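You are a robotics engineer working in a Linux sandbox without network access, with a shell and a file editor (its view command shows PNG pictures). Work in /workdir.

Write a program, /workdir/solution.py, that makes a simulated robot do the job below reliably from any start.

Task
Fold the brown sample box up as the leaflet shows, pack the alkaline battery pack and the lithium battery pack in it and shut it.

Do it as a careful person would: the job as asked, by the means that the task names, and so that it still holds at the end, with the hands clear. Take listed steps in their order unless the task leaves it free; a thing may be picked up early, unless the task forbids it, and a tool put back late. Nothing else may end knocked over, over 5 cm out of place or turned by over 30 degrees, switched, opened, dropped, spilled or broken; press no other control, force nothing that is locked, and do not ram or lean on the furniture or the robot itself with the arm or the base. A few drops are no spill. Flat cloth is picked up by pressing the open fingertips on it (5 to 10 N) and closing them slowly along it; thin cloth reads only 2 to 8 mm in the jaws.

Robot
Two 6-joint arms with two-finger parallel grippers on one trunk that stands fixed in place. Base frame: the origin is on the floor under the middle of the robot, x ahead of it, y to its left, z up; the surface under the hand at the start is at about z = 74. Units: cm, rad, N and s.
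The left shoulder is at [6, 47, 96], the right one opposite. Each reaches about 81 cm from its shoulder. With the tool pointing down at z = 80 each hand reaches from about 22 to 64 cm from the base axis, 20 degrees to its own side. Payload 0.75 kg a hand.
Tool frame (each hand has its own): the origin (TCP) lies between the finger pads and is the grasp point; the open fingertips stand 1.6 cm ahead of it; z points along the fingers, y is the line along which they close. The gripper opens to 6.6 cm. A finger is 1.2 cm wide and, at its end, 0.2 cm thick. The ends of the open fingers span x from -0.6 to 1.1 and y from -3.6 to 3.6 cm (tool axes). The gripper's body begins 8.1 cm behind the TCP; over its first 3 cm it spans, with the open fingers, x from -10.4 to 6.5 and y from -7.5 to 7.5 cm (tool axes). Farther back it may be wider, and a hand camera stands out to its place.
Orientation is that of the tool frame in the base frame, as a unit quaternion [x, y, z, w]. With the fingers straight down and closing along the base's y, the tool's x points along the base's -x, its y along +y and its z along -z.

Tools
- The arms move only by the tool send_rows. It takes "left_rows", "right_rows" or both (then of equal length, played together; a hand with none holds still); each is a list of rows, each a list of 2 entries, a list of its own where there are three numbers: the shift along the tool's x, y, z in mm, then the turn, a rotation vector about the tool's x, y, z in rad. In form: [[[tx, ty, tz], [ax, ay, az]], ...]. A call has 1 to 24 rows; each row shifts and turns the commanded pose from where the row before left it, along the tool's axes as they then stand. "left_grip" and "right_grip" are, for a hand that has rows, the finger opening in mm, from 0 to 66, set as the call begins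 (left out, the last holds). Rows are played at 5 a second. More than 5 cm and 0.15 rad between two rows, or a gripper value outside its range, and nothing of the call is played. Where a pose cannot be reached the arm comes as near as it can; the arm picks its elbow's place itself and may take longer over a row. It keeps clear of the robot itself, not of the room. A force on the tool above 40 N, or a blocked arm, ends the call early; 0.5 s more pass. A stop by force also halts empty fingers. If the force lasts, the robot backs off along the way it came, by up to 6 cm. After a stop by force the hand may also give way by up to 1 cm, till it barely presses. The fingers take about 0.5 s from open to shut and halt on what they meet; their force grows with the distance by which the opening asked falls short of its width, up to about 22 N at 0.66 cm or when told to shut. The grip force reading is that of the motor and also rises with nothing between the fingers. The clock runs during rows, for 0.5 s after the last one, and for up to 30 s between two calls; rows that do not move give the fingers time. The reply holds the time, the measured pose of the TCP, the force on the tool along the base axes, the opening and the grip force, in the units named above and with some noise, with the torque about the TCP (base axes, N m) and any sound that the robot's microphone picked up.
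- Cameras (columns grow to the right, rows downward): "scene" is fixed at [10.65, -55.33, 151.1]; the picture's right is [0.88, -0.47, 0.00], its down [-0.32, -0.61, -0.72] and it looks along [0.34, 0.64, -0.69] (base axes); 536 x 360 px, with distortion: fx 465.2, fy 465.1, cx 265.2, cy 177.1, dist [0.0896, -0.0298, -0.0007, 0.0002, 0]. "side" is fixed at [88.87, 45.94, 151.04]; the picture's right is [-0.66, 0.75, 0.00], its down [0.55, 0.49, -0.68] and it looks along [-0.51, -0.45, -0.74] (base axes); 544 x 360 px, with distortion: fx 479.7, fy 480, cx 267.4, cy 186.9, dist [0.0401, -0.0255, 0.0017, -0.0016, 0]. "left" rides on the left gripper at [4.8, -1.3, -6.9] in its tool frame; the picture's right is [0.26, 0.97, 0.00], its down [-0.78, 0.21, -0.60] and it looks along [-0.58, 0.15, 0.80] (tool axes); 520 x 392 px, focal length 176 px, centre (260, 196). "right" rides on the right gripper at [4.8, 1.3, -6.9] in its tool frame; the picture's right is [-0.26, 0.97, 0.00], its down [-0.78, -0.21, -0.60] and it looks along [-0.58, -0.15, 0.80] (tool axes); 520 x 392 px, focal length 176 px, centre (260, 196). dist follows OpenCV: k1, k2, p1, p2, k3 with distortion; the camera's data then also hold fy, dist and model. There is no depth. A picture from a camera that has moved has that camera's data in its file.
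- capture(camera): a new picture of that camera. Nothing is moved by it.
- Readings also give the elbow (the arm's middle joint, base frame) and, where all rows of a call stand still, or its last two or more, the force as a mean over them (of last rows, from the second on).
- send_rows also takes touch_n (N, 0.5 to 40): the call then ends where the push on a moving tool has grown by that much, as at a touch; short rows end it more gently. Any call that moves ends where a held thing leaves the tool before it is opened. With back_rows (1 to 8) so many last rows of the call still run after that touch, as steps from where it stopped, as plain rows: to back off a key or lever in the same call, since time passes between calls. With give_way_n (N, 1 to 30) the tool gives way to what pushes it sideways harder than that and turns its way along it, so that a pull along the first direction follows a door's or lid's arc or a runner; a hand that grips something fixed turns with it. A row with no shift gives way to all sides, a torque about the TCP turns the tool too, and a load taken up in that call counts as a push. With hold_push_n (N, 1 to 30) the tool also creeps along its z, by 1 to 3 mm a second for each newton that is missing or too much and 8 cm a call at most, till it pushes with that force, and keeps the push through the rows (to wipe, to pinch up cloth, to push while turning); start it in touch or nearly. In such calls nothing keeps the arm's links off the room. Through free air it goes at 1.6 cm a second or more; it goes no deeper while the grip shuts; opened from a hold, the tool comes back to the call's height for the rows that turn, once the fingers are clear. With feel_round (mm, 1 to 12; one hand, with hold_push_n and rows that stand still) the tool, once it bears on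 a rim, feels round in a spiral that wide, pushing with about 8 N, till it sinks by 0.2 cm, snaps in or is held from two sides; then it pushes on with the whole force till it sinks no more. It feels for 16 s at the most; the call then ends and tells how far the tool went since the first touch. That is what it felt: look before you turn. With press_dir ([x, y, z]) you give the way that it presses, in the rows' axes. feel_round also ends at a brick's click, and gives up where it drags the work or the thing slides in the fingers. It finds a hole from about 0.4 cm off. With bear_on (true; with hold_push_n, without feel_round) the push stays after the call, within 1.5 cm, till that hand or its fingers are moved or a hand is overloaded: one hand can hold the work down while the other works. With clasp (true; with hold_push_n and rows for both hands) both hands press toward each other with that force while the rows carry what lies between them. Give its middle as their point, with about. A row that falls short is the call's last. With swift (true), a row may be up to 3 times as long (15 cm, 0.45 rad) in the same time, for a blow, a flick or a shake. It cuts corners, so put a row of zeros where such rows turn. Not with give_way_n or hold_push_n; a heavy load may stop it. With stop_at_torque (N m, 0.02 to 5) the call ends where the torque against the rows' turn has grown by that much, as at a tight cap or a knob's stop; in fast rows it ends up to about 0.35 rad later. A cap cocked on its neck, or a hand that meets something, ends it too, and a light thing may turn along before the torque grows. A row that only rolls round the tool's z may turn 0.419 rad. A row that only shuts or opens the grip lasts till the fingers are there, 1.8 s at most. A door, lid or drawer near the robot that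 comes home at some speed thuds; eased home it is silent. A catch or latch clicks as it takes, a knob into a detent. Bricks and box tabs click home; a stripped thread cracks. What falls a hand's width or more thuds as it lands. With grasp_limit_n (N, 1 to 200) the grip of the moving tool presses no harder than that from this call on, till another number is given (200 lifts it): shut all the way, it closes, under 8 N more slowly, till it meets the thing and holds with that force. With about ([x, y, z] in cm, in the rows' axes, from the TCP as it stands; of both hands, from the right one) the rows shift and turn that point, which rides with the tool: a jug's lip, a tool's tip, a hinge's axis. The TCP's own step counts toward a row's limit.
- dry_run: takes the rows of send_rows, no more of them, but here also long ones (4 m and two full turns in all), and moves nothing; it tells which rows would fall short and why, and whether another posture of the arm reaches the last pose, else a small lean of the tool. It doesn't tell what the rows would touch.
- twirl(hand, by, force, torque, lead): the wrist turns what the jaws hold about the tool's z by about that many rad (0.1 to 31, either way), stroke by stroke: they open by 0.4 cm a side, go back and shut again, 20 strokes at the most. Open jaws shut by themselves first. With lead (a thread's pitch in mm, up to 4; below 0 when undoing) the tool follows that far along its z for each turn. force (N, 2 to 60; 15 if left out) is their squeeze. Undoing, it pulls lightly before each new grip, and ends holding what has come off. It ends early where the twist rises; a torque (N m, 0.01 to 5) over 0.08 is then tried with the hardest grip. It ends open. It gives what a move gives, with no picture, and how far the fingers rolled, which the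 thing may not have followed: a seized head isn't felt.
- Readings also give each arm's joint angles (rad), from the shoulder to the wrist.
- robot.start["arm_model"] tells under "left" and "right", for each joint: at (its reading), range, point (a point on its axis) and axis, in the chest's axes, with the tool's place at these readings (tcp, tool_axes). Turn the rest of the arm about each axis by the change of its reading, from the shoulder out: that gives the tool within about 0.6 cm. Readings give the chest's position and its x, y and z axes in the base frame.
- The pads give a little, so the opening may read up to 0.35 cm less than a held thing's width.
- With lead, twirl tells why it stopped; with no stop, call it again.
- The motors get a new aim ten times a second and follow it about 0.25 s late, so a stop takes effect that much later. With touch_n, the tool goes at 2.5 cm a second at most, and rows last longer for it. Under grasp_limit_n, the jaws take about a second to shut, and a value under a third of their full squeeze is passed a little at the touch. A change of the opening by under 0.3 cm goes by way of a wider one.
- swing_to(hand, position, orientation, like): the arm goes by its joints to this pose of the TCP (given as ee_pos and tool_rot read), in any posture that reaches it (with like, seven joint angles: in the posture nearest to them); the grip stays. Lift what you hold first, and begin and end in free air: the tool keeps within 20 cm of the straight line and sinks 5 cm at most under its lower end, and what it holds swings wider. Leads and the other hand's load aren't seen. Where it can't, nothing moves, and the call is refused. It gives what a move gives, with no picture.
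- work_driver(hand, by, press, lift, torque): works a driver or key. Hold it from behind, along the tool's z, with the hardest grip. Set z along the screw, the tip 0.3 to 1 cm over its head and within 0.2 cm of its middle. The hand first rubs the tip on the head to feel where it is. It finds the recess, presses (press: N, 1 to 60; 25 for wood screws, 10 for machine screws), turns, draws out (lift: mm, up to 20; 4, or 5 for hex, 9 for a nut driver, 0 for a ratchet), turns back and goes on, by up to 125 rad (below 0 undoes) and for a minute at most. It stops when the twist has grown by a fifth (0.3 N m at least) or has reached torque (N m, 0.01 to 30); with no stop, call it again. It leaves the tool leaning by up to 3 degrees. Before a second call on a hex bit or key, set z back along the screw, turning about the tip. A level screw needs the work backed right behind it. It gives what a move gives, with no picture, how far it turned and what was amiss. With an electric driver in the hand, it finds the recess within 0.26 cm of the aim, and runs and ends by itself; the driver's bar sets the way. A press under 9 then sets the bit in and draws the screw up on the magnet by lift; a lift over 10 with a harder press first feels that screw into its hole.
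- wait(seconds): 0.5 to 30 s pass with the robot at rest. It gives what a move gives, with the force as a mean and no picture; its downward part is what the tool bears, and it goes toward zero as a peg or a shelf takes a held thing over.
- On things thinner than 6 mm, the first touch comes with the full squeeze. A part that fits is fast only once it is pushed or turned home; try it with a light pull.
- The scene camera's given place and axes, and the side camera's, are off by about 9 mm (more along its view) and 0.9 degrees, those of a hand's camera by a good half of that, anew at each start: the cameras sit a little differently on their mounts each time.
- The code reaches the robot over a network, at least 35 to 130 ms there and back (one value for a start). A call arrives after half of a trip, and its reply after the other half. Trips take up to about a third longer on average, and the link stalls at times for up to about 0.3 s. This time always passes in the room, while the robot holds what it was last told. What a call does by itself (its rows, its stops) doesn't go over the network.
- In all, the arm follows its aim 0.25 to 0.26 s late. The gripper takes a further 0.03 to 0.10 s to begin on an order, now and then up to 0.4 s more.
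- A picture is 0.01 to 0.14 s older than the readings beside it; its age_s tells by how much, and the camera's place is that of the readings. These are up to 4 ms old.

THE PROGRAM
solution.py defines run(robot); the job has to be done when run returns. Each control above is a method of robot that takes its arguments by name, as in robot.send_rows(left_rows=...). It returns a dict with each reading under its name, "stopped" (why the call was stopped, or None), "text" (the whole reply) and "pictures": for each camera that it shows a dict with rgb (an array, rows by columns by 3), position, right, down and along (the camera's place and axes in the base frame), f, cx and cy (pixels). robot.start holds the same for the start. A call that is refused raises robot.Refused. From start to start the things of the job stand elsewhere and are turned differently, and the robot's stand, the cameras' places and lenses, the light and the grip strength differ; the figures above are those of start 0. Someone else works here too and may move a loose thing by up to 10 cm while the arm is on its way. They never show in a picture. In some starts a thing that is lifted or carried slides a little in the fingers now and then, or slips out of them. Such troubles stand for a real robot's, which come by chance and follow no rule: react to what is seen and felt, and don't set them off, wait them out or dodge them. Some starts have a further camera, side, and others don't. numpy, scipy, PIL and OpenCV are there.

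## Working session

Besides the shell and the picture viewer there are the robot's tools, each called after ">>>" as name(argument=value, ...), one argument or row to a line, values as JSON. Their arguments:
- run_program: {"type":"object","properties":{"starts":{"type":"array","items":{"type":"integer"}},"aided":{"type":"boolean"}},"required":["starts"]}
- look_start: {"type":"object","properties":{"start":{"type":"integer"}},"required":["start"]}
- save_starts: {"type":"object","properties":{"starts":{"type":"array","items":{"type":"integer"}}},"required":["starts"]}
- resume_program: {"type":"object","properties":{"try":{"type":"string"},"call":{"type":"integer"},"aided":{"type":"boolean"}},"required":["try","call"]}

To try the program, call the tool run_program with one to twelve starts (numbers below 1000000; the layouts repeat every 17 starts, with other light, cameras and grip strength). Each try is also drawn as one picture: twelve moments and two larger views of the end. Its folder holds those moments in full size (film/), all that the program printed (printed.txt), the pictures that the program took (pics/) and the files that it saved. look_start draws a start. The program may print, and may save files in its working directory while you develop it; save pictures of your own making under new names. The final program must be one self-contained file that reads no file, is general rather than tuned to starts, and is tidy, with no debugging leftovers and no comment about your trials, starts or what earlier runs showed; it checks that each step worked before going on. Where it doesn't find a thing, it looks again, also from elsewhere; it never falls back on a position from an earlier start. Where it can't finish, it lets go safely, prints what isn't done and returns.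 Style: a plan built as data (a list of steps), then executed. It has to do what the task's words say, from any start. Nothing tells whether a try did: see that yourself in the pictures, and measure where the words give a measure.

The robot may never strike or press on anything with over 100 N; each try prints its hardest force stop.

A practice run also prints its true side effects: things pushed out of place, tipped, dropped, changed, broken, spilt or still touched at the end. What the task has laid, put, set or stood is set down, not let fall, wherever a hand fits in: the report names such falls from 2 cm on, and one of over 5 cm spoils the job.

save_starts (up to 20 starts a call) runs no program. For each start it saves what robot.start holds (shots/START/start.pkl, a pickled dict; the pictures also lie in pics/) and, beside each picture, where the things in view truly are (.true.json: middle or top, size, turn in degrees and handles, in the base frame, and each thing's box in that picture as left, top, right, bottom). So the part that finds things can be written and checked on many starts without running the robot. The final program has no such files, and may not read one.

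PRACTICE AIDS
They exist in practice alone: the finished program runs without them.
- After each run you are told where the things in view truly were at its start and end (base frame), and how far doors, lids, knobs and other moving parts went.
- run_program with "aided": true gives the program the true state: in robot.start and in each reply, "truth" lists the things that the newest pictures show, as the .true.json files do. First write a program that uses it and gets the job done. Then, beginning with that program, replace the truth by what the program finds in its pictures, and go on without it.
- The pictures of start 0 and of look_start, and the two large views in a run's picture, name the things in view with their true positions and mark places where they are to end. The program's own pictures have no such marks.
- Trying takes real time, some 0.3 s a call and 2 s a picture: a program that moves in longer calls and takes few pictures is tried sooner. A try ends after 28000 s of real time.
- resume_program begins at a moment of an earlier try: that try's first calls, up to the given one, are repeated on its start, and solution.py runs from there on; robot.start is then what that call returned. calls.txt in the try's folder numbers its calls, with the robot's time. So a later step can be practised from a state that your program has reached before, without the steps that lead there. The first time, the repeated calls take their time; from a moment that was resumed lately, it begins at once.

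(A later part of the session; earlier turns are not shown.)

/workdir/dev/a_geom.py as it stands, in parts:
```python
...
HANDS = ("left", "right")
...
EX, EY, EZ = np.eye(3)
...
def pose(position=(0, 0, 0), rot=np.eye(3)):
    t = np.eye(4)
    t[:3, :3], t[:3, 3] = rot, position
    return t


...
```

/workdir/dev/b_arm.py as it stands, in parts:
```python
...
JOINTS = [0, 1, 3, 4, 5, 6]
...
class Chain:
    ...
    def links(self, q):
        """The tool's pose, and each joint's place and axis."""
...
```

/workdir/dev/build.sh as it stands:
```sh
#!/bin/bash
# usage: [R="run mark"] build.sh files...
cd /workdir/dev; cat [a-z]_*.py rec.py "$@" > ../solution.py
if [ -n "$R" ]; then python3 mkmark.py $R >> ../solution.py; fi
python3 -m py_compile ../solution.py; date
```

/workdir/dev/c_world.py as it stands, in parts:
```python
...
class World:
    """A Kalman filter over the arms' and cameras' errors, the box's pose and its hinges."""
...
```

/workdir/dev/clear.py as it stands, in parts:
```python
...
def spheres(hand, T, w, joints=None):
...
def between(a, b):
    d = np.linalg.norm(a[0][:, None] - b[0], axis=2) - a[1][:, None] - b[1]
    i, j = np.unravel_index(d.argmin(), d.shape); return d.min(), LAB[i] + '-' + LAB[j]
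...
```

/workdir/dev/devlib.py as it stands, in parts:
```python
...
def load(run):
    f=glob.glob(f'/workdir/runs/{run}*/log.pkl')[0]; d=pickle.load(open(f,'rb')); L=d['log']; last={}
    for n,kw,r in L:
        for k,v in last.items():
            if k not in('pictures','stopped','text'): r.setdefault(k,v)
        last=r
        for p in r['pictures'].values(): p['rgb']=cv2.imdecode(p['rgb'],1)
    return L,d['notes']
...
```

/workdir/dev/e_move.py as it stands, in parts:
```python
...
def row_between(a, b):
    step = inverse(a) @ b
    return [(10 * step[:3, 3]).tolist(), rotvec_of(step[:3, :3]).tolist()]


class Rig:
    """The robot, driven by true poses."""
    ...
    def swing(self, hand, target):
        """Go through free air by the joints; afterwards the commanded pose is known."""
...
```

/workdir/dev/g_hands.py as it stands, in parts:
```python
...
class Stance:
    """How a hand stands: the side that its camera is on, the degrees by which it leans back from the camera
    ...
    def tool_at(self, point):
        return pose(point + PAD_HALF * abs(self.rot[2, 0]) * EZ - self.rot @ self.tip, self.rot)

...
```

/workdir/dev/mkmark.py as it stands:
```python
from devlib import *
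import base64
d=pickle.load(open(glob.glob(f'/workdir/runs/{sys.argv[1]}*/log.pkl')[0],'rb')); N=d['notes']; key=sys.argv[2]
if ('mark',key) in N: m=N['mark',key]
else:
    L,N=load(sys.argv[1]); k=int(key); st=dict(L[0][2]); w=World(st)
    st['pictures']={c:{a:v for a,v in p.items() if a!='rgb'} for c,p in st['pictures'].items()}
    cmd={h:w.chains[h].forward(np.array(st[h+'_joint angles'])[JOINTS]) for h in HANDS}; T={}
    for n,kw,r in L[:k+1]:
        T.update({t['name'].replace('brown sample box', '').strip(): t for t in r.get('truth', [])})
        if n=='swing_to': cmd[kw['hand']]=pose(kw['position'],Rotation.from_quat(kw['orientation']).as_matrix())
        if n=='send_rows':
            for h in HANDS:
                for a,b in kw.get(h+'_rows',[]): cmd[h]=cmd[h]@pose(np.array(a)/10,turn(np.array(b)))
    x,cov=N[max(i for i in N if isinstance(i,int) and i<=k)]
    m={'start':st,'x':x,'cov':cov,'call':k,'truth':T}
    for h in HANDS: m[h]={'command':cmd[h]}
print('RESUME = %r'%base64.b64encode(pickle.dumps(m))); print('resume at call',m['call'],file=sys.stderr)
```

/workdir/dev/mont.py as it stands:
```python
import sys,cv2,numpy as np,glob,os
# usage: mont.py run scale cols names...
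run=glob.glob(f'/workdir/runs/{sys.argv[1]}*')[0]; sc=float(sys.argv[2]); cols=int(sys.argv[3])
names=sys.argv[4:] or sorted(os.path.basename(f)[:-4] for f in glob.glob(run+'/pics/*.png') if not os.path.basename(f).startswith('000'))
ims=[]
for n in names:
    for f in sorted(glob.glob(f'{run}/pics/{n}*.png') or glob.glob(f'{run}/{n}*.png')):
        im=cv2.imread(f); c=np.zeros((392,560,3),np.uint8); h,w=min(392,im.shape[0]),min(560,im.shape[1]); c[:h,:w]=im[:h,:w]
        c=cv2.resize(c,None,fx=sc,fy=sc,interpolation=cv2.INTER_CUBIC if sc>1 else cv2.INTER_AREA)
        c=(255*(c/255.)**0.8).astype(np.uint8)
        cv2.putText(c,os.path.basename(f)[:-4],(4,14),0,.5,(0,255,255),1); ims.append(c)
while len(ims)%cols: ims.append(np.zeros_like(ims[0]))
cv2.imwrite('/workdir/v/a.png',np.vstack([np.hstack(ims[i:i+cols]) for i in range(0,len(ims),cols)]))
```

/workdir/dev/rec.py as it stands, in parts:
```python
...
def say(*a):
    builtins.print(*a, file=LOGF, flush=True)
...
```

```bash
cd /workdir; cut -c1-190 runs/015_start6/log.txt | head -70
```

```text
mount True
mount True
   look scene 0.96 [43.51 -2.41 -0.02] -175.7 #0 t=0 box [43.4, -2.2, 74.1] -176.0/0 | 
   look right 0.98 [43.97 -2.41  0.  ] -175.5 #0 t=0 box [43.4, -2.2, 74.1] -176.0/0 | 
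   look left 1.0 [44.03 -2.32  0.  ] -175.5 #0 t=0 box [43.4, -2.2, 74.1] -176.0/0 | 
   look side 0.89 [43.97 -2.3  -0.  ] -175.4 #0 t=0 box [43.4, -2.2, 74.1] -176.0/0 | 
STEP 0 centre_blank ()
  l [  0.  -10.    7.3] err [ 0.1  0.  -0.2] F [  9. -10.   1.] #3 t=8 box [43.4, -2.2, 74.1] -176.0/0 | 
   look left 0.99 [43.69 -2.37 -0.  ] -175.4 #4 t=8 box [43.4, -2.2, 74.1] -176.0/0 | 
  r [ 0.  19.   7.2] err [ 0.3  0.  -0.3] F [-10.  -7.  -3.] #5 t=11 box [43.4, -2.2, 74.1] -176.0/0 | 
   look right 0.87 [43.77 -2.31 -0.02] -175.2 #6 t=11 box [43.4, -2.2, 74.1] -176.0/0 | 
   look left 0.99 [36.24 -0.01 -0.02] 181.9 #10 t=18 box [35.8, 0.1, 74.2] -179.0/0 | wt=1
   look right 0.97 [36.21 -0.11 -0.03] 181.9 #11 t=18 box [35.8, 0.1, 74.2] -179.0/0 | wt=1
MARK 1 11
STEP 1 raise_side (1,)
  r [-0.   4.4  9.3] err [ 0.1  0.  -0.3] F [6. 6. 2.] #12 t=23 box [35.8, 0.1, 74.2] -179.0/0 | wt=1
  r [0.  2.5 5.3] err [ 0.2  0.1 -0.4] F [7. 8. 3.] #13 t=24 box [35.8, 0.1, 74.2] -179.0/0 | wt=1
   look right 0.94 [36.02  0.08  0.  ] 182.1 #14 t=24 box [35.8, 0.1, 74.2] -179.0/0 | wt=1
  r [-0.   2.5  0.6] err [-0.2 -0.   0. ] F [-2. -2. 21.] #15 t=27 box [35.9, 0.1, 74.1] -179.0/0 | wt=1
  l [11.3 -4.6  9.6] err [ 0.1 -0.3 -0.3] F [-4. 10. -5.] #16 t=29 box [35.9, 0.1, 74.1] -179.0/0 | wt=1
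  l [10.7 -2.5  5.2] err [ 0.  -0.3 -0.2] F [ 4. -9.  4.] #17 t=30 box [35.9, 0.2, 74.1] -179.0/0 | wt=1
   look left 0.98 [36.23 -0.1  -0.04] 181.2 #18 t=30 box [35.9, 0.2, 74.1] -179.0/0 | wt=1
  l [ 9.7 -2.5  0.6] err [ 0.8 -0.1  2.4] F [ 4. -7.  6.] #19 t=32 box [35.9, 0.2, 74.1] -179.0/0 | wt=1
  l [ 9.1 -2.5  3. ] err [0.5 0.3 2.6] F [ 1.  0. -6.] #20 t=35 box [35.9, 0.2, 74.1] -179.0/0 | wt=1
  l [ 9.8 -2.5  1.7] err [ 2.7 -0.2  1.7] F [-1.  1.  4.] #21 t=37 box [35.9, 0.2, 74.1] -179.0/0 | wt=1
  l [ 9.6 -2.5  0.7] err [ 2.9 -0.2  2.7] F [-1.  1.  5.] #22 t=38 box [35.9, 0.2, 74.1] -179.0/0 | wt=1
  l [ 4.3 -2.5  2.7] err [ 8.1 -0.4  0. ] F [ 4. -6.  4.] #24 t=40 box [35.9, 0.2, 74.1] -179.0/0 | wt=1
  l [ 9.1 -2.5  8.8] err [ 3.1 -0.5 -6.2] F [-4.  2.  4.] #26 t=45 box [35.9, 0.2, 74.1] -179.0/0 | wt=1
   look left 0.98 [36.31 -0.13 -0.04] 181.2 #27 t=45 box [35.9, 0.2, 74.1] -179.0/0 | wt=1
  l [11.3 -4.6  9.6] err [ 1.1  1.5 -7. ] F [-3.  2.  3.] #28 t=46 box [35.9, 0.2, 74.1] -179.0/0 | wt=1
  l [10.7 -2.5  5.3] err [ 1.7 -0.5 -2.7] F [-3.  1.  4.] #29 t=47 box [35.9, 0.2, 74.1] -179.0/0 | wt=1
   look left 0.98 [36.27 -0.21 -0.04] 181.2 #30 t=47 box [35.9, 0.2, 74.1] -179.0/0 | wt=1
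  l [ 9.7 -2.5  0.6] err [ 2.7 -0.6  2. ] F [-4.  2.  5.] #31 t=48 box [35.9, 0.2, 74.1] -179.0/0 | wt=1
  l [ 9.1 -2.5  3. ] err [ 3.3 -0.6 -0.5] F [-3.  1.  4.] #32 t=49 box [35.9, 0.2, 74.1] -179.0/0 | wt=1
  l [ 9.8 -2.5  1.7] err [ 2.6 -0.6  0.9] F [-3.  1.  4.] #33 t=50 box [35.9, 0.2, 74.1] -179.0/0 | wt=1
  l [ 9.6 -2.5  0.7] err [ 2.8 -0.6  1.9] F [-3.  1.  4.] #34 t=51 box [35.9, 0.2, 74.1] -179.0/0 | wt=1
  l [ 4.3 -2.5  2.7] err [ 8.1 -0.6 -0.1] F [-0. -2.  6.] #36 t=53 box [35.9, 0.2, 74.1] -179.0/0 | wt=1
  l [ 9.1 -2.5  8.8] err [ 3.2 -0.6 -6.2] F [-1. -2.  7.] #38 t=58 box [35.9, 0.2, 74.1] -179.0/0 | wt=1
   look left 0.96 [36.29 -0.22 -0.03] 181.2 #39 t=58 box [35.9, 0.2, 74.1] -179.0/0 | wt=1
  l [11.3 -4.6  9.6] err [ 1.1  1.5 -7.1] F [-0. -1.  6.] #40 t=59 box [35.9, 0.2, 74.1] -179.0/0 | wt=1
  l [10.7 -2.5  5.3] err [ 1.7 -0.6 -2.7] F [-0. -1.  7.] #41 t=60 box [35.9, 0.2, 74.1] -179.0/0 | wt=1
   look left 0.97 [36.29 -0.25 -0.03] 181.1 #42 t=60 box [35.9, 0.2, 74.1] -179.0/0 | wt=1
  l [ 9.7 -2.5  0.6] err [ 2.7 -0.6  1.9] F [-1. -2.  5.] #43 t=62 box [35.9, 0.2, 74.1] -179.0/0 | wt=1
  l [ 9.1 -2.5  3. ] err [ 3.3 -0.6 -0.5] F [-3.  1.  4.] #44 t=62 box [35.9, 0.2, 74.1] -179.0/0 | wt=1
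  l [ 9.8 -2.5  1.7] err [ 2.6 -0.6  0.9] F [-4.  1.  5.] #45 t=63 box [35.9, 0.2, 74.1] -179.0/0 | wt=1
  l [ 9.6 -2.5  0.7] err [ 2.8 -0.6  1.9] F [-3.  1.  4.] #46 t=64 box [35.9, 0.2, 74.1] -179.0/0 | wt=1
  l [ 4.3 -2.5  2.7] err [ 8.1 -0.6 -0.1] F [-2.  2.  5.] #48 t=66 box [35.9, 0.2, 74.1] -179.0/0 | wt=1
  l [ 9.1 -2.5  8.8] err [ 3.3 -0.6 -6.3] F [-2.  1.  5.] #50 t=71 box [35.9, 0.2, 74.1] -179.0/0 | wt=1
   look left 0.97 [36.26 -0.16 -0.03] 181.2 #51 t=71 box [35.9, 0.2, 74.1] -179.0/0 | wt=1
  l [11.3 -4.6  9.6] err [ 1.1  1.5 -7.1] F [-2.  1.  5.] #52 t=72 box [35.9, 0.2, 74.1] -179.0/0 | wt=1
  l [10.7 -2.5  5.3] err [ 1.7 -0.6 -2.7] F [-2.  1.  6.] #53 t=73 box [35.9, 0.2, 74.1] -179.0/0 | wt=1
   look left 0.96 [36.26 -0.16 -0.03] 181.2 #54 t=73 box [35.9, 0.2, 74.1] -179.0/0 | wt=1
  l [ 9.7 -2.5  0.6] err [ 2.7 -0.6  1.9] F [-2.  1.  6.] #55 t=75 box [35.9, 0.2, 74.1] -179.0/0 | wt=1
  l [ 9.1 -2.5  3. ] err [ 3.5 -0.7 -0.6] F [ 1. -4.  2.] #56 t=75 box [35.9, 0.2, 74.1] -179.0/0 | wt=1
  l [ 9.8 -2.5  1.7] err [ 2.7 -0.7  0.8] F [ 1. -3.  3.] #57 t=76 box [35.9, 0.2, 74.1] -179.0/0 | wt=1
  l [ 9.6 -2.5  0.7] err [ 3.  -0.7  1.8] F [ 1. -4.  3.] #58 t=77 box [35.9, 0.2, 74.1] -179.0/0 | wt=1
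  l [ 4.3 -2.5  2.7] err [ 8.4 -0.6 -0.2] F [ 3. -5.  4.] #60 t=79 box [35.9, 0.2, 74.1] -179.0/0 | wt=1
  l [ 9.1 -2.5  8.8] err [ 3.5 -0.6 -6.3] F [ 1. -4.  5.] #62 t=84 box [35.9, 0.2, 74.1] -179.0/0 | wt=1
   look left 0.98 [36.24 -0.21 -0.03] 181.2 #63 t=84 box [35.9, 0.2, 74.1] -179.0/0 | wt=1
  l [11.3 -4.6  9.6] err [ 1.3  1.4 -7.2] F [-1. -3.  5.] #64 t=86 box [35.9, 0.2, 74.1] -179.0/0 | wt=1
  l [10.7 -2.5  5.3] err [ 1.9 -0.7 -2.8] F [ 1. -4.  6.] #65 t=86 box [35.9, 0.2, 74.1] -179.0/0 | wt=1
   look left 0.98 [36.24 -0.2  -0.03] 181.2 #66 t=86 box [35.9, 0.2, 74.1] -179.0/0 | wt=1
  l [ 9.7 -2.5  0.6] err [ 2.9 -0.7  1.8] F [ 1. -4.  6.] #67 t=88 box [35.9, 0.2, 74.1] -179.0/0 | wt=1
  l [ 9.1 -2.5  3. ] err [ 3.5 -0.7 -0.6] F [ 0. -4.  6.] #68 t=88 box [35.9, 0.2, 74.1] -179.0/0 | wt=1
  l [ 9.8 -2.5  1.7] err [ 2.8 -0.7  0.8] F [-1. -5.  6.] #69 t=89 box [35.9, 0.2, 74.1] -179.0/0 | wt=1
  l [ 9.6 -2.5  0.7] err [ 3.  -0.7  1.8] F [-0. -3.  6.] #70 t=90 box [35.9, 0.2, 74.1] -179.0/0 | wt=1
  l [ 4.3 -2.5  2.7] err [ 8.3 -0.7 -0.3] F [-0. -3.  6.] #72 t=92 box [35.9, 0.2, 74.1] -179.0/0 | wt=1
  l [ 9.1 -2.5  8.8] err [ 3.5 -0.7 -6.3] F [-1. -3.  6.] #74 t=97 box [35.9, 0.2, 74.1] -179.0/0 | wt=1
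   look left 0.98 [36.25 -0.19 -0.03] 181.1 #75 t=97 box [35.9, 0.2, 74.1] -179.0/0 | wt=1
Traceback (most recent call last):
```

```bash
cd /workdir/dev; cat > an8.py <<'EOF'
from clear import *
L,N=load(sys.argv[1]); w=World(L[0][2])
for k in range(int(sys.argv[2]),int(sys.argv[3])):
    n,kw,r=L[k]
    S={}
    for h in HANDS:
        T,P,_=w.chains[h].links(np.array(r[h+'_joint angles'])[JOINTS]); S[h]=spheres(h,T,r[h+'_gripper_width'],P)
    t=[l for l in r['text'].split('\n') if not l.startswith(('left_','right_','clock','chest','truth'))]
    d=between(S['left'],S['right'])
    print(k,n,round(d[0],1),d[1],np.degrees(np.array(r['left_joint angles'])[JOINTS]).round(),' '.join(t)[:330])
EOF
python3 an8.py 015_start6 16 30; grep -v "look" ../runs/015_start0/log.txt | sed -n '8,48p' | cut -c1-130
```

```text
16 send_rows 11.4 tip-f3 [ 65.  18. 114.   7.  25. -28.] left joints allow a turn about the tool's z of: [2.443, -3.491]
17 send_rows 7.9 tip-f2 [ 65.  26. 110.  10.  19. -31.] left joints allow a turn about the tool's z of: [2.443, -3.491]
18 capture 7.9 tip-f2 [ 65.  26. 110.  10.  19. -31.] taken
19 send_rows 7.3 br2-rail [ 65.  30. 110.  13.  16. -35.] left hand out of reach, approached as far as the arm can: row 2 (row 2: the arm would meet the robot's body; short by 1.3 cm and 0.0 rad) left joints allow a turn about the tool's z of: [0.0, -2.443]
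20 send_rows 6.8 tip-f2 [ 64.  27. 108.  11.  20. -34.] left joints allow a turn about the tool's z of: [2.443, -3.665]
21 send_rows 8.3 f2-f3 [ 67.  28. 111.  11.  19. -32.] left joints allow a turn about the tool's z of: [0.0, 0.0]
22 send_rows 8.4 f2-f3 [ 67.  28. 111.  11.  18. -32.] left hand out of reach, approached as far as the arm can: row 1 (row 1: the arm would meet the robot's body; short by 1.8 cm and 0.017 rad) left joints allow a turn about the tool's z of: [0.0, 0.0]
23 send_rows 8.4 f2-f3 [ 67.  28. 111.  11.  18. -32.] left hand out of reach, approached as far as the arm can: row 1 (row 1: the arm would meet the robot's body; short by 3.6 cm and 0.017 rad) left joints allow a turn about the tool's z of: [0.0, 0.0]
24 send_rows 8.1 br2-rail [ 66.  29. 111.  13.  18. -34.] left hand out of reach, approached as far as the arm can: row 3 (row 3: the arm would meet the robot's body; short by 0.3 cm and 0.0 rad) left joints allow a turn about the tool's z of: [0.0, -0.349]
25 wait 8.0 br2-rail [ 66.  29. 111.  13.  18. -35.] 
26 send_rows 8.0 br2-rail [ 66.  29. 111.  13.  18. -34.] left hand out of reach, approached as far as the arm can: row 1 (row 1: the arm would meet the robot's body; short by 3.0 cm and 0.017 rad) left joints allow a turn about the tool's z of: [0.0, 0.0]
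27 capture 8.0 br2-rail [ 66.  29. 111.  13.  18. -34.] taken
28 send_rows 8.0 br2-rail [ 66.  29. 111.  13.  18. -34.] left hand out of reach, approached as far as the arm can: row 1 (row 1: the arm would meet the robot's body; short by 3.5 cm and 0.017 rad) left joints allow a turn about the tool's z of: [0.0, 0.0]
29 send_rows 8.0 br2-rail [ 66.  29. 111.  13.  18. -34.] left hand out of reach, approached as far as the arm can: row 1 (row 1: the arm would meet the robot's body; short by 2.8 cm and 0.017 rad) left joints allow a turn about the tool's z of: [0.0, 0.0]
  r [-0.  19.   7.2] err [-0.1  0.  -0.2] F [10.  5.  2.] #14 t=21 box [37.0, -1.0, 74.2] -173.0/0 | wt=1
MARK 1 20
STEP 1 raise_side (1,)
  r [-0.   4.4  9.3] err [ 0.  -0.  -0.2] F [8. 9. 2.] #21 t=33 box [36.3, -0.1, 74.2] -178.0/0 | wt=1
  r [-0.   2.5  5.3] err [-0.1  0.  -0.2] F [7. 9. 3.] #22 t=34 box [36.3, -0.1, 74.2] -178.0/0 | wt=1
  r [-0.   2.5  0.6] err [-0.  -0.1 -0.1] F [-7. -8. 20.] #24 t=37 box [36.3, -0.1, 74.1] -178.0/0 | wt=1
  l [11.3 -4.6  9.6] err [-0.  -0.2 -0.3] F [-5. 10. -3.] #25 t=39 box [36.3, -0.1, 74.1] -178.0/0 | wt=1
  l [10.7 -2.5  5.3] err [ 0.  -0.1 -0. ] F [ 4. -8.  3.] #26 t=40 box [36.3, -0.1, 74.1] -178.0/0 | wt=1
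  l [ 9.7 -2.5  0.6] err [-0.2 -0.  -0.3] F [ 15. -10.   7.] #28 t=42 box [36.4, -0.1, 74.2] -179.0/0 | rbe=1 rs=-2 wt=1
  l [ 8.6 -2.5  3. ] err [-0.5  0.2 -0.2] F [10. -3. -8.] #29 t=45 box [37.1, -0.5, 74.1] -180.0/0 | rbe=1 rfe=1 rs=40 wt=1
  l [ 9.3 -2.5  1.7] err [ 0.1 -0.3 -0.2] F [-2.  3.  3.] #30 t=47 box [37.0, -0.5, 74.1] -180.0/0 | rbe=1 rfe=1 rs=16 wt=1
  l [ 9.6 -2.5  0.7] err [-0.9 -0.1 -0. ] F [ 5. -6.  5.] #31 t=49 box [37.0, -0.5, 74.1] -180.0/0 | rbe=1 rfe=1 rs=16 wt=1
  l [ 3.3 -2.5  2.7] err [0.2 0.2 0. ] F [11. -7.  9.] #32 t=53 box [37.1, -0.5, 74.1] -180.0/0 | rs=135 wt=1
  l [ 9.1 -2.5  8.8] err [ 0.1 -0.4 -0.5] F [-5.  9. -6.] #34 t=60 box [37.0, -0.5, 74.1] -180.0/0 | rbe=-1 rfe=-1 rs=79 wt=1
MARK 2 35
STEP 2 raise_side (-1,)
  l [-11.3  -4.6   9.6] err [ 0.  -0.1 -0.2] F [ 17. -11.   0.] #36 t=64 box [37.0, -0.5, 74.1] -180.0/0 | rbe=-1 rfe=-1 rs=79 wt=
  l [-10.7  -2.5   5.2] err [ 0.  -0.1 -0.2] F [ 16. -12.   2.] #37 t=65 box [37.0, -0.5, 74.1] -180.0/0 | rbe=-1 rfe=-1 rs=79 wt=
  l [-9.7 -2.5  0.6] err [ 0.5 -0.2  0.1] F [-25.  11.  -3.] #39 t=67 box [36.8, -0.5, 74.1] -179.0/0 | rbe=-1 rfe=-1 rs=78 wt=1
  l [-8.3 -2.5  3. ] err [ 2.5  0.7 -0.8] F [-15.  12.  -6.] #40 t=70 box [36.0, -0.3, 74.1] -177.0/0 | rbe=-1 rfe=-1 rs=78 wt=1
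  l [-9.  -2.5  1.7] err [-0.1 -0.1 -0.1] F [ 14. -11.   4.] #41 t=72 box [36.0, -0.3, 74.1] -177.0/0 | rbe=-1 rfe=-1 rs=78 wt=1
  l [-9.6 -2.5  0.7] err [ 0.6 -0.1  0.1] F [-19.   9.  -1.] #42 t=73 box [36.0, -0.3, 74.1] -177.0/0 | rbe=-1 rfe=-1 rs=78 wt=1
  l [-3.3 -2.5  2.7] err [ 1.  -0.2 -1. ] F [-13.  11.  -6.] #43 t=78 box [35.7, -0.1, 74.1] -176.0/0 | rbe=-1 rfe=-1 rs=78 wt=1
  l [-9.1 -2.5  8.8] err [-0.2 -0.3 -0.5] F [ 1. -1. -6.] #45 t=85 box [35.7, -0.1, 74.1] -176.0/0 | rbe=-1 rfe=-1 rs=78 wt=1
  REPLACED [37.24 -0.43 -0.03  0.   -0.    3.13]
  l [-11.3  -4.6   9.6] err [-0.  -0.1 -0.5] F [-14.  12.  -3.] #47 t=87 box [35.7, -0.1, 74.1] -176.0/0 | rbe=-1 rfe=-1 rs=78 wt=
  l [-10.7  -2.5   5.3] err [ 0.   0.  -0.1] F [ 12. -11.   3.] #48 t=88 box [35.7, -0.1, 74.1] -176.0/0 | rbe=-1 rfe=-1 rs=78 wt=
  l [-9.7 -2.5  0.6] err [ 0.5 -0.2  0.1] F [-26.  14.  -3.] #50 t=91 box [35.4, 0.0, 74.1] -175.0/0 | rbe=-1 rfe=-1 rs=78 wt=1
  l [-8.3 -2.5  3. ] err [ 2.7  0.5 -0.9] F [-12.  12.  -6.] #51 t=93 box [35.2, 0.0, 74.1] -174.0/0 | ls=1 rbe=-1 rfe=-1 rs=78 wt
  l [-9.  -2.5  1.7] err [-0.1 -0.1 -0.2] F [ 11. -10.   5.] #52 t=95 box [35.2, 0.0, 74.1] -174.0/0 | ls=1 rbe=-1 rfe=-1 rs=78 wt
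  l [-9.6 -2.5  0.7] err [ 0.6 -0.2  0.1] F [-20.  12.  -2.] #53 t=97 box [35.2, 0.0, 74.1] -174.0/0 | ls=1 rbe=-1 rfe=-1 rs=78 wt
  l [-3.4 -2.5  2.7] err [ 0.9 -0.3 -0.8] F [-11.   9.  -6.] #54 t=101 box [34.9, 0.1, 74.1] -172.0/0 | rbe=-1 rfe=-1 rs=78 wt=1
  l [-9.1 -2.5  8.8] err [ 0.  -0.1 -0.3] F [ 2. -0. -5.] #56 t=109 box [34.9, 0.1, 74.1] -172.0/0 | rbe=-1 rfe=-1 rs=78 wt=1
  l [-11.3  -4.6   9.6] err [-0.1 -0.1 -0.6] F [-13.  12.  -3.] #58 t=110 box [34.9, 0.1, 74.1] -172.0/0 | rbe=-1 rfe=-1 rs=78 wt=
  l [-10.7  -2.5   5.3] err [-0.3  0.3 -0. ] F [ 6. -5.  3.] #59 t=112 box [34.9, 0.1, 74.1] -172.0/0 | rbe=-1 rfe=-1 rs=78 wt=1
  l [-9.7 -2.5  0.6] err [ 0.4 -0.1  0.2] F [-24.  14.  -5.] #61 t=114 box [34.8, 0.1, 74.1] -172.0/0 | rbe=-1 rfe=-1 rs=78 wt=1
  l [-8.4 -2.5  3. ] err [ 2.9  0.2 -0.9] F [-11.  12.  -5.] #62 t=117 box [34.5, 0.1, 74.1] -170.0/0 | fw=1 rbe=-1 rfe=-1 rs=78 w
  l [-9.1 -2.5  1.7] err [-0.1 -0.1  0. ] F [ 10. -10.   5.] #63 t=119 box [34.5, 0.1, 74.1] -170.0/0 | fw=1 rbe=-1 rfe=-1 rs=78 w
  l [-9.6 -2.5  0.7] err [ 0.5 -0.   0. ] F [-16.  10.  -1.] #64 t=121 box [34.5, 0.1, 74.1] -170.0/0 | fw=1 rbe=-1 rfe=-1 rs=78 w
  l [-3.4 -2.5  2.7] err [ 0.9 -0.4 -1. ] F [-8. 11. -5.] #65 t=125 box [34.4, 0.1, 74.1] -170.0/0 | fw=1 rbe=-1 rfe=-1 rs=78 wt=1
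  l [-9.1 -2.5  8.8] err [ 0.2 -0.3 -0.5] F [ 1. -0. -5.] #67 t=132 box [34.5, 0.1, 74.1] -170.0/0 | fw=1 rbe=-1 rfe=-1 rs=78 wt=1
```

```bash
cd /workdir/dev; cat > x9.py <<'EOF'
def run(robot):
    rig = Rig(robot); h = 'left'
    rig.swing('right', pose((30, -40, 100), Stance(-EX).rot))
    rig.swing(h, pose((36, 25, 95), Stance(-EX).rot)); here = rig.arms[h].command
    for name, st in (('rail', Stance(EY)), ('cam', Stance(-EX)), ('near', Stance(EY, -25, -8 * EX)), ('near2', Stance(-EY, 20, -8 * EX)), ('tip', Stance(EY, 0, 35 * EX))):
        for y in (-4, 2.5, 10, 20, 30):
            out = []
            for z in (0, 3, 8):
                P = [here, st.tool_at(np.array([33, y, 90.])), st.tool_at(np.array([33, y, 74. + z]))] + [st.tool_at(np.array([x, y, 74. + z])) for x in np.arange(29, 8, -1.)]
                t = robot.dry_run(left_rows=[row_between(a, b) for a, b in zip(P, P[1:])])['text']
                import re
                m = re.search(r'row (\d+)', t)
                out.append((z, m and 32 - int(m.group(1)), 'body' in t))
                if y == 2.5 and z == 0: say(t[:400])
            say(name, y, out)
EOF
./build.sh x9.py; python3 mont.py 015_start6 1.3 2 000_side 000_scene
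```

```text
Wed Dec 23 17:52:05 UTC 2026
```

>>> run_program(
  starts=[16],
)

```text
start 16: the program ran to its end; ended at 12 s after 77 calls; force stops 0; side effects: none; picture: runs/016_start16/film.png
truly, at the start (base frame, cm): brown sample box middle [29.9, -16.1, 74.1], turned -156.0 degrees; alkaline battery pack middle [30.7, 16.3, 74.9], turned 172.0 degrees; brown sample box inside top [30.0, -16.3, 74.3], turned -156.0 degrees; lithium battery pack middle [50.9, 7.9, 74.9], turned 136.0 degrees; brown sample box back wall middle [33.8, -24.8, 74.1], turned to -0.0 degrees (shut 90.0, open 0.0); brown sample box lid middle [37.4, -33.0, 74.1], turned to -0.0 degrees (shut 90.0, open 0.0); brown sample box left lid wing middle [45.8, -29.6, 74.1], turned to 0.0 degrees (shut 90.0, open 0.0); brown sample box left back ear middle [42.8, -20.7, 74.1], turned to 0.0 degrees (shut 90.0, open 0.0); box leaflet middle [59.5, -20.6, 87.3], turned -91.0 degrees; brown sample box right lid wing middle [29.2, -37.0, 74.1], turned to 0.0 degrees (shut 90.0, open 0.0); brown sample box right back ear middle [24.6, -28.8, 74.1], turned to 0.0 degrees (shut 90.0, open 0.0); brown sample box left front ear middle [35.2, -3.3, 74.1], turned to 0.0 degrees (shut 90.0, open 0.0); brown sample box lid flap middle [40.9, -40.9, 74.1], turned to 0.0 degrees (shut 90.0, open 0.0); brown sample box left side middle [39.1, -12.1, 74.1], turned to 0.0 degrees (shut 90.0, open 0.0); brown sample box inner wall middle [24.3, -3.4, 74.1], turned to 0.0 degrees (shut 90.0, open 0.0); brown sample box wall top middle [25.2, -5.4, 74.1], turned to 0.0 degrees (shut 90.0, open 0.0)
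truly, at the end (base frame, cm): brown sample box middle [29.9, -16.1, 74.1], turned -156.0 degrees; alkaline battery pack middle [30.7, 16.3, 74.9], turned 172.0 degrees; brown sample box inside top [30.0, -16.3, 74.3], turned -156.0 degrees; lithium battery pack middle [50.9, 7.9, 74.9], turned 136.0 degrees; brown sample box right lid wing middle [29.2, -37.0, 74.1], turned to 0.0 degrees (shut 90.0, open 0.0); yellow t-shirt middle [51.5, 31.9, 75.1], its own corners (two of the hem, then the upper outer ends) [[63.5, 34.3, 75.3], [63.3, 27.8, 74.9], [54.7, 24.9, 74.9], [54.8, 39.2, 75.1]], the middle of its top edge [64.0, 32.2, 74.8], 27% lying open; brown sample box lid flap middle [40.9, -40.9, 74.1], turned to 0.0 degrees (shut 90.0, open 0.0); brown sample box lid middle [37.4, -33.0, 74.1], turned to -0.0 degrees (shut 90.0, open 0.0); brown sample box right back ear middle [24.6, -28.8, 74.1], turned to 0.0 degrees (shut 90.0, open 0.0); brown sample box back wall middle [33.8, -24.8, 74.1], turned to -0.0 degrees (shut 90.0, open 0.0); brown sample box left lid wing middle [45.8, -29.6, 74.1], turned to 0.0 degrees (shut 90.0, open 0.0); brown sample box right side middle [20.7, -20.2, 74.1], turned to 0.0 degrees (shut 90.0, open 0.0); brown sample box left front ear middle [35.2, -3.3, 74.1], turned to 0.0 degrees (shut 90.0, open 0.0); brown sample box left back ear middle [42.8, -20.7, 74.1], turned to 0.0 degrees (shut 90.0, open 0.0); brown sample box inner wall middle [24.3, -3.4, 74.1], turned to 0.0 degrees (shut 90.0, open 0.0); brown sample box wall top middle [25.2, -5.4, 74.1], turned to 0.0 degrees (shut 90.0, open 0.0)
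truly, parts that move: brown sample box back wall turns from 90 (shut) to 0 (open) degrees: -0 at the start, -0 to -0 on the way, -0 at the end; brown sample box lid turns from 90 (shut) to 0 (open) degrees: -0 at the start, -0 to -0 on the way, -0 at the end; brown sample box left lid wing turns from 90 (shut) to 0 (open) degrees: 0 at the start, 0 to 0 on the way, 0 at the end; brown sample box left back ear turns from 90 (shut) to 0 (open) degrees: 0 at the start, 0 to 0 on the way, 0 at the end; brown sample box right lid wing turns from 90 (shut) to 0 (open) degrees: 0 at the start, 0 to 0 on the way, 0 at the end; brown sample box right back ear turns from 90 (shut) to 0 (open) degrees: 0 at the start, 0 to 0 on the way, 0 at the end; brown sample box left front ear turns from 90 (shut) to 0 (open) degrees: 0 at the start, 0 to 0 on the way, 0 at the end; brown sample box lid flap turns from 90 (shut) to 0 (open) degrees: 0 at the start, 0 to 0 on the way, 0 at the end
```

```bash
cd /workdir; cat runs/016_start16/log.txt | cut -c1-300
```

```text
rail -4 [(0, 25, True), (3, 23, True), (8, 21, True)]
left hand would fall short: row 7, 8, 9, 10, 11, 12, 13, 14, 15, 16, 17, 18, 19, 20, 21, 22, 23 (row 7: the arm would meet the robot's body; short by 0.4 cm and 0.0 rad; no clear posture reaches the last pose from here)
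rail 2.5 [(0, 25, True), (3, 23, True), (8, 21, True)]
rail 10 [(0, 25, True), (3, 23, True), (8, 21, True)]
rail 20 [(0, 25, True), (3, 23, True), (8, 21, True)]
rail 30 [(0, 25, True), (3, 23, True), (8, 21, True)]
cam -4 [(0, 23, True), (3, 20, True), (8, 18, True)]
left hand would fall short: row 9, 10, 11, 12, 13, 14, 15, 16, 17, 18, 19, 20, 21, 22, 23 (row 9: the arm would meet the robot's body; short by 0.9 cm and 0.0 rad; no clear posture reaches the last pose from here)
cam 2.5 [(0, 23, True), (3, 20, True), (8, 18, True)]
cam 10 [(0, 23, True), (3, 20, True), (8, 18, True)]
cam 20 [(0, 23, True), (3, 20, True), (8, 18, True)]
cam 30 [(0, 23, True), (3, 20, True), (8, 18, True)]
near -4 [(0, 26, True), (3, 24, True), (8, 22, True)]
left hand would fall short: row 6, 7, 8, 9, 10, 11, 12, 13, 14, 15, 16, 17, 18, 19, 20, 21, 22, 23 (row 6: the arm would meet the robot's body; short by 0.7 cm and 0.0 rad; no clear posture reaches the last pose from here)
near 2.5 [(0, 26, True), (3, 24, True), (8, 22, True)]
near 10 [(0, 26, True), (3, 24, True), (8, 22, True)]
near 20 [(0, 26, True), (3, 24, True), (8, 22, True)]
near 30 [(0, 26, True), (3, 24, True), (8, 22, True)]
near2 -4 [(0, 26, True), (3, 24, True), (8, 22, True)]
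left hand would fall short: row 6, 7, 8, 9, 10, 11, 12, 13, 14, 15, 16, 17, 18, 19, 20, 21, 22, 23 (row 6: the arm would meet the robot's body; short by 0.7 cm and 0.0 rad; no clear posture reaches the last pose from here)
near2 2.5 [(0, 26, True), (3, 24, True), (8, 22, True)]
near2 10 [(0, 26, True), (3, 24, True), (8, 22, True)]
near2 20 [(0, 26, True), (3, 24, True), (8, 22, True)]
near2 30 [(0, 26, True), (3, 24, True), (8, 22, True)]
tip -4 [(0, 31, False), (3, 31, False), (8, 31, False)]
left hand would fall short: row 2, 12, 13, 14, 15, 16, 17, 18, 19, 20, 21, 22, 23 (row 2: joint 2 at its end (1 is at the shoulder); short by 1.0 cm and 0.0 rad; no clear posture reaches the last pose from here)
tip 2.5 [(0, 30, False), (3, 20, True), (8, 14, True)]
tip 10 [(0, 20, True), (3, 20, True), (8, 14, True)]
tip 20 [(0, 20, True), (3, 20, True), (8, 14, True)]
tip 30 [(0, 20, True), (3, 20, True), (8, 14, True)]
```

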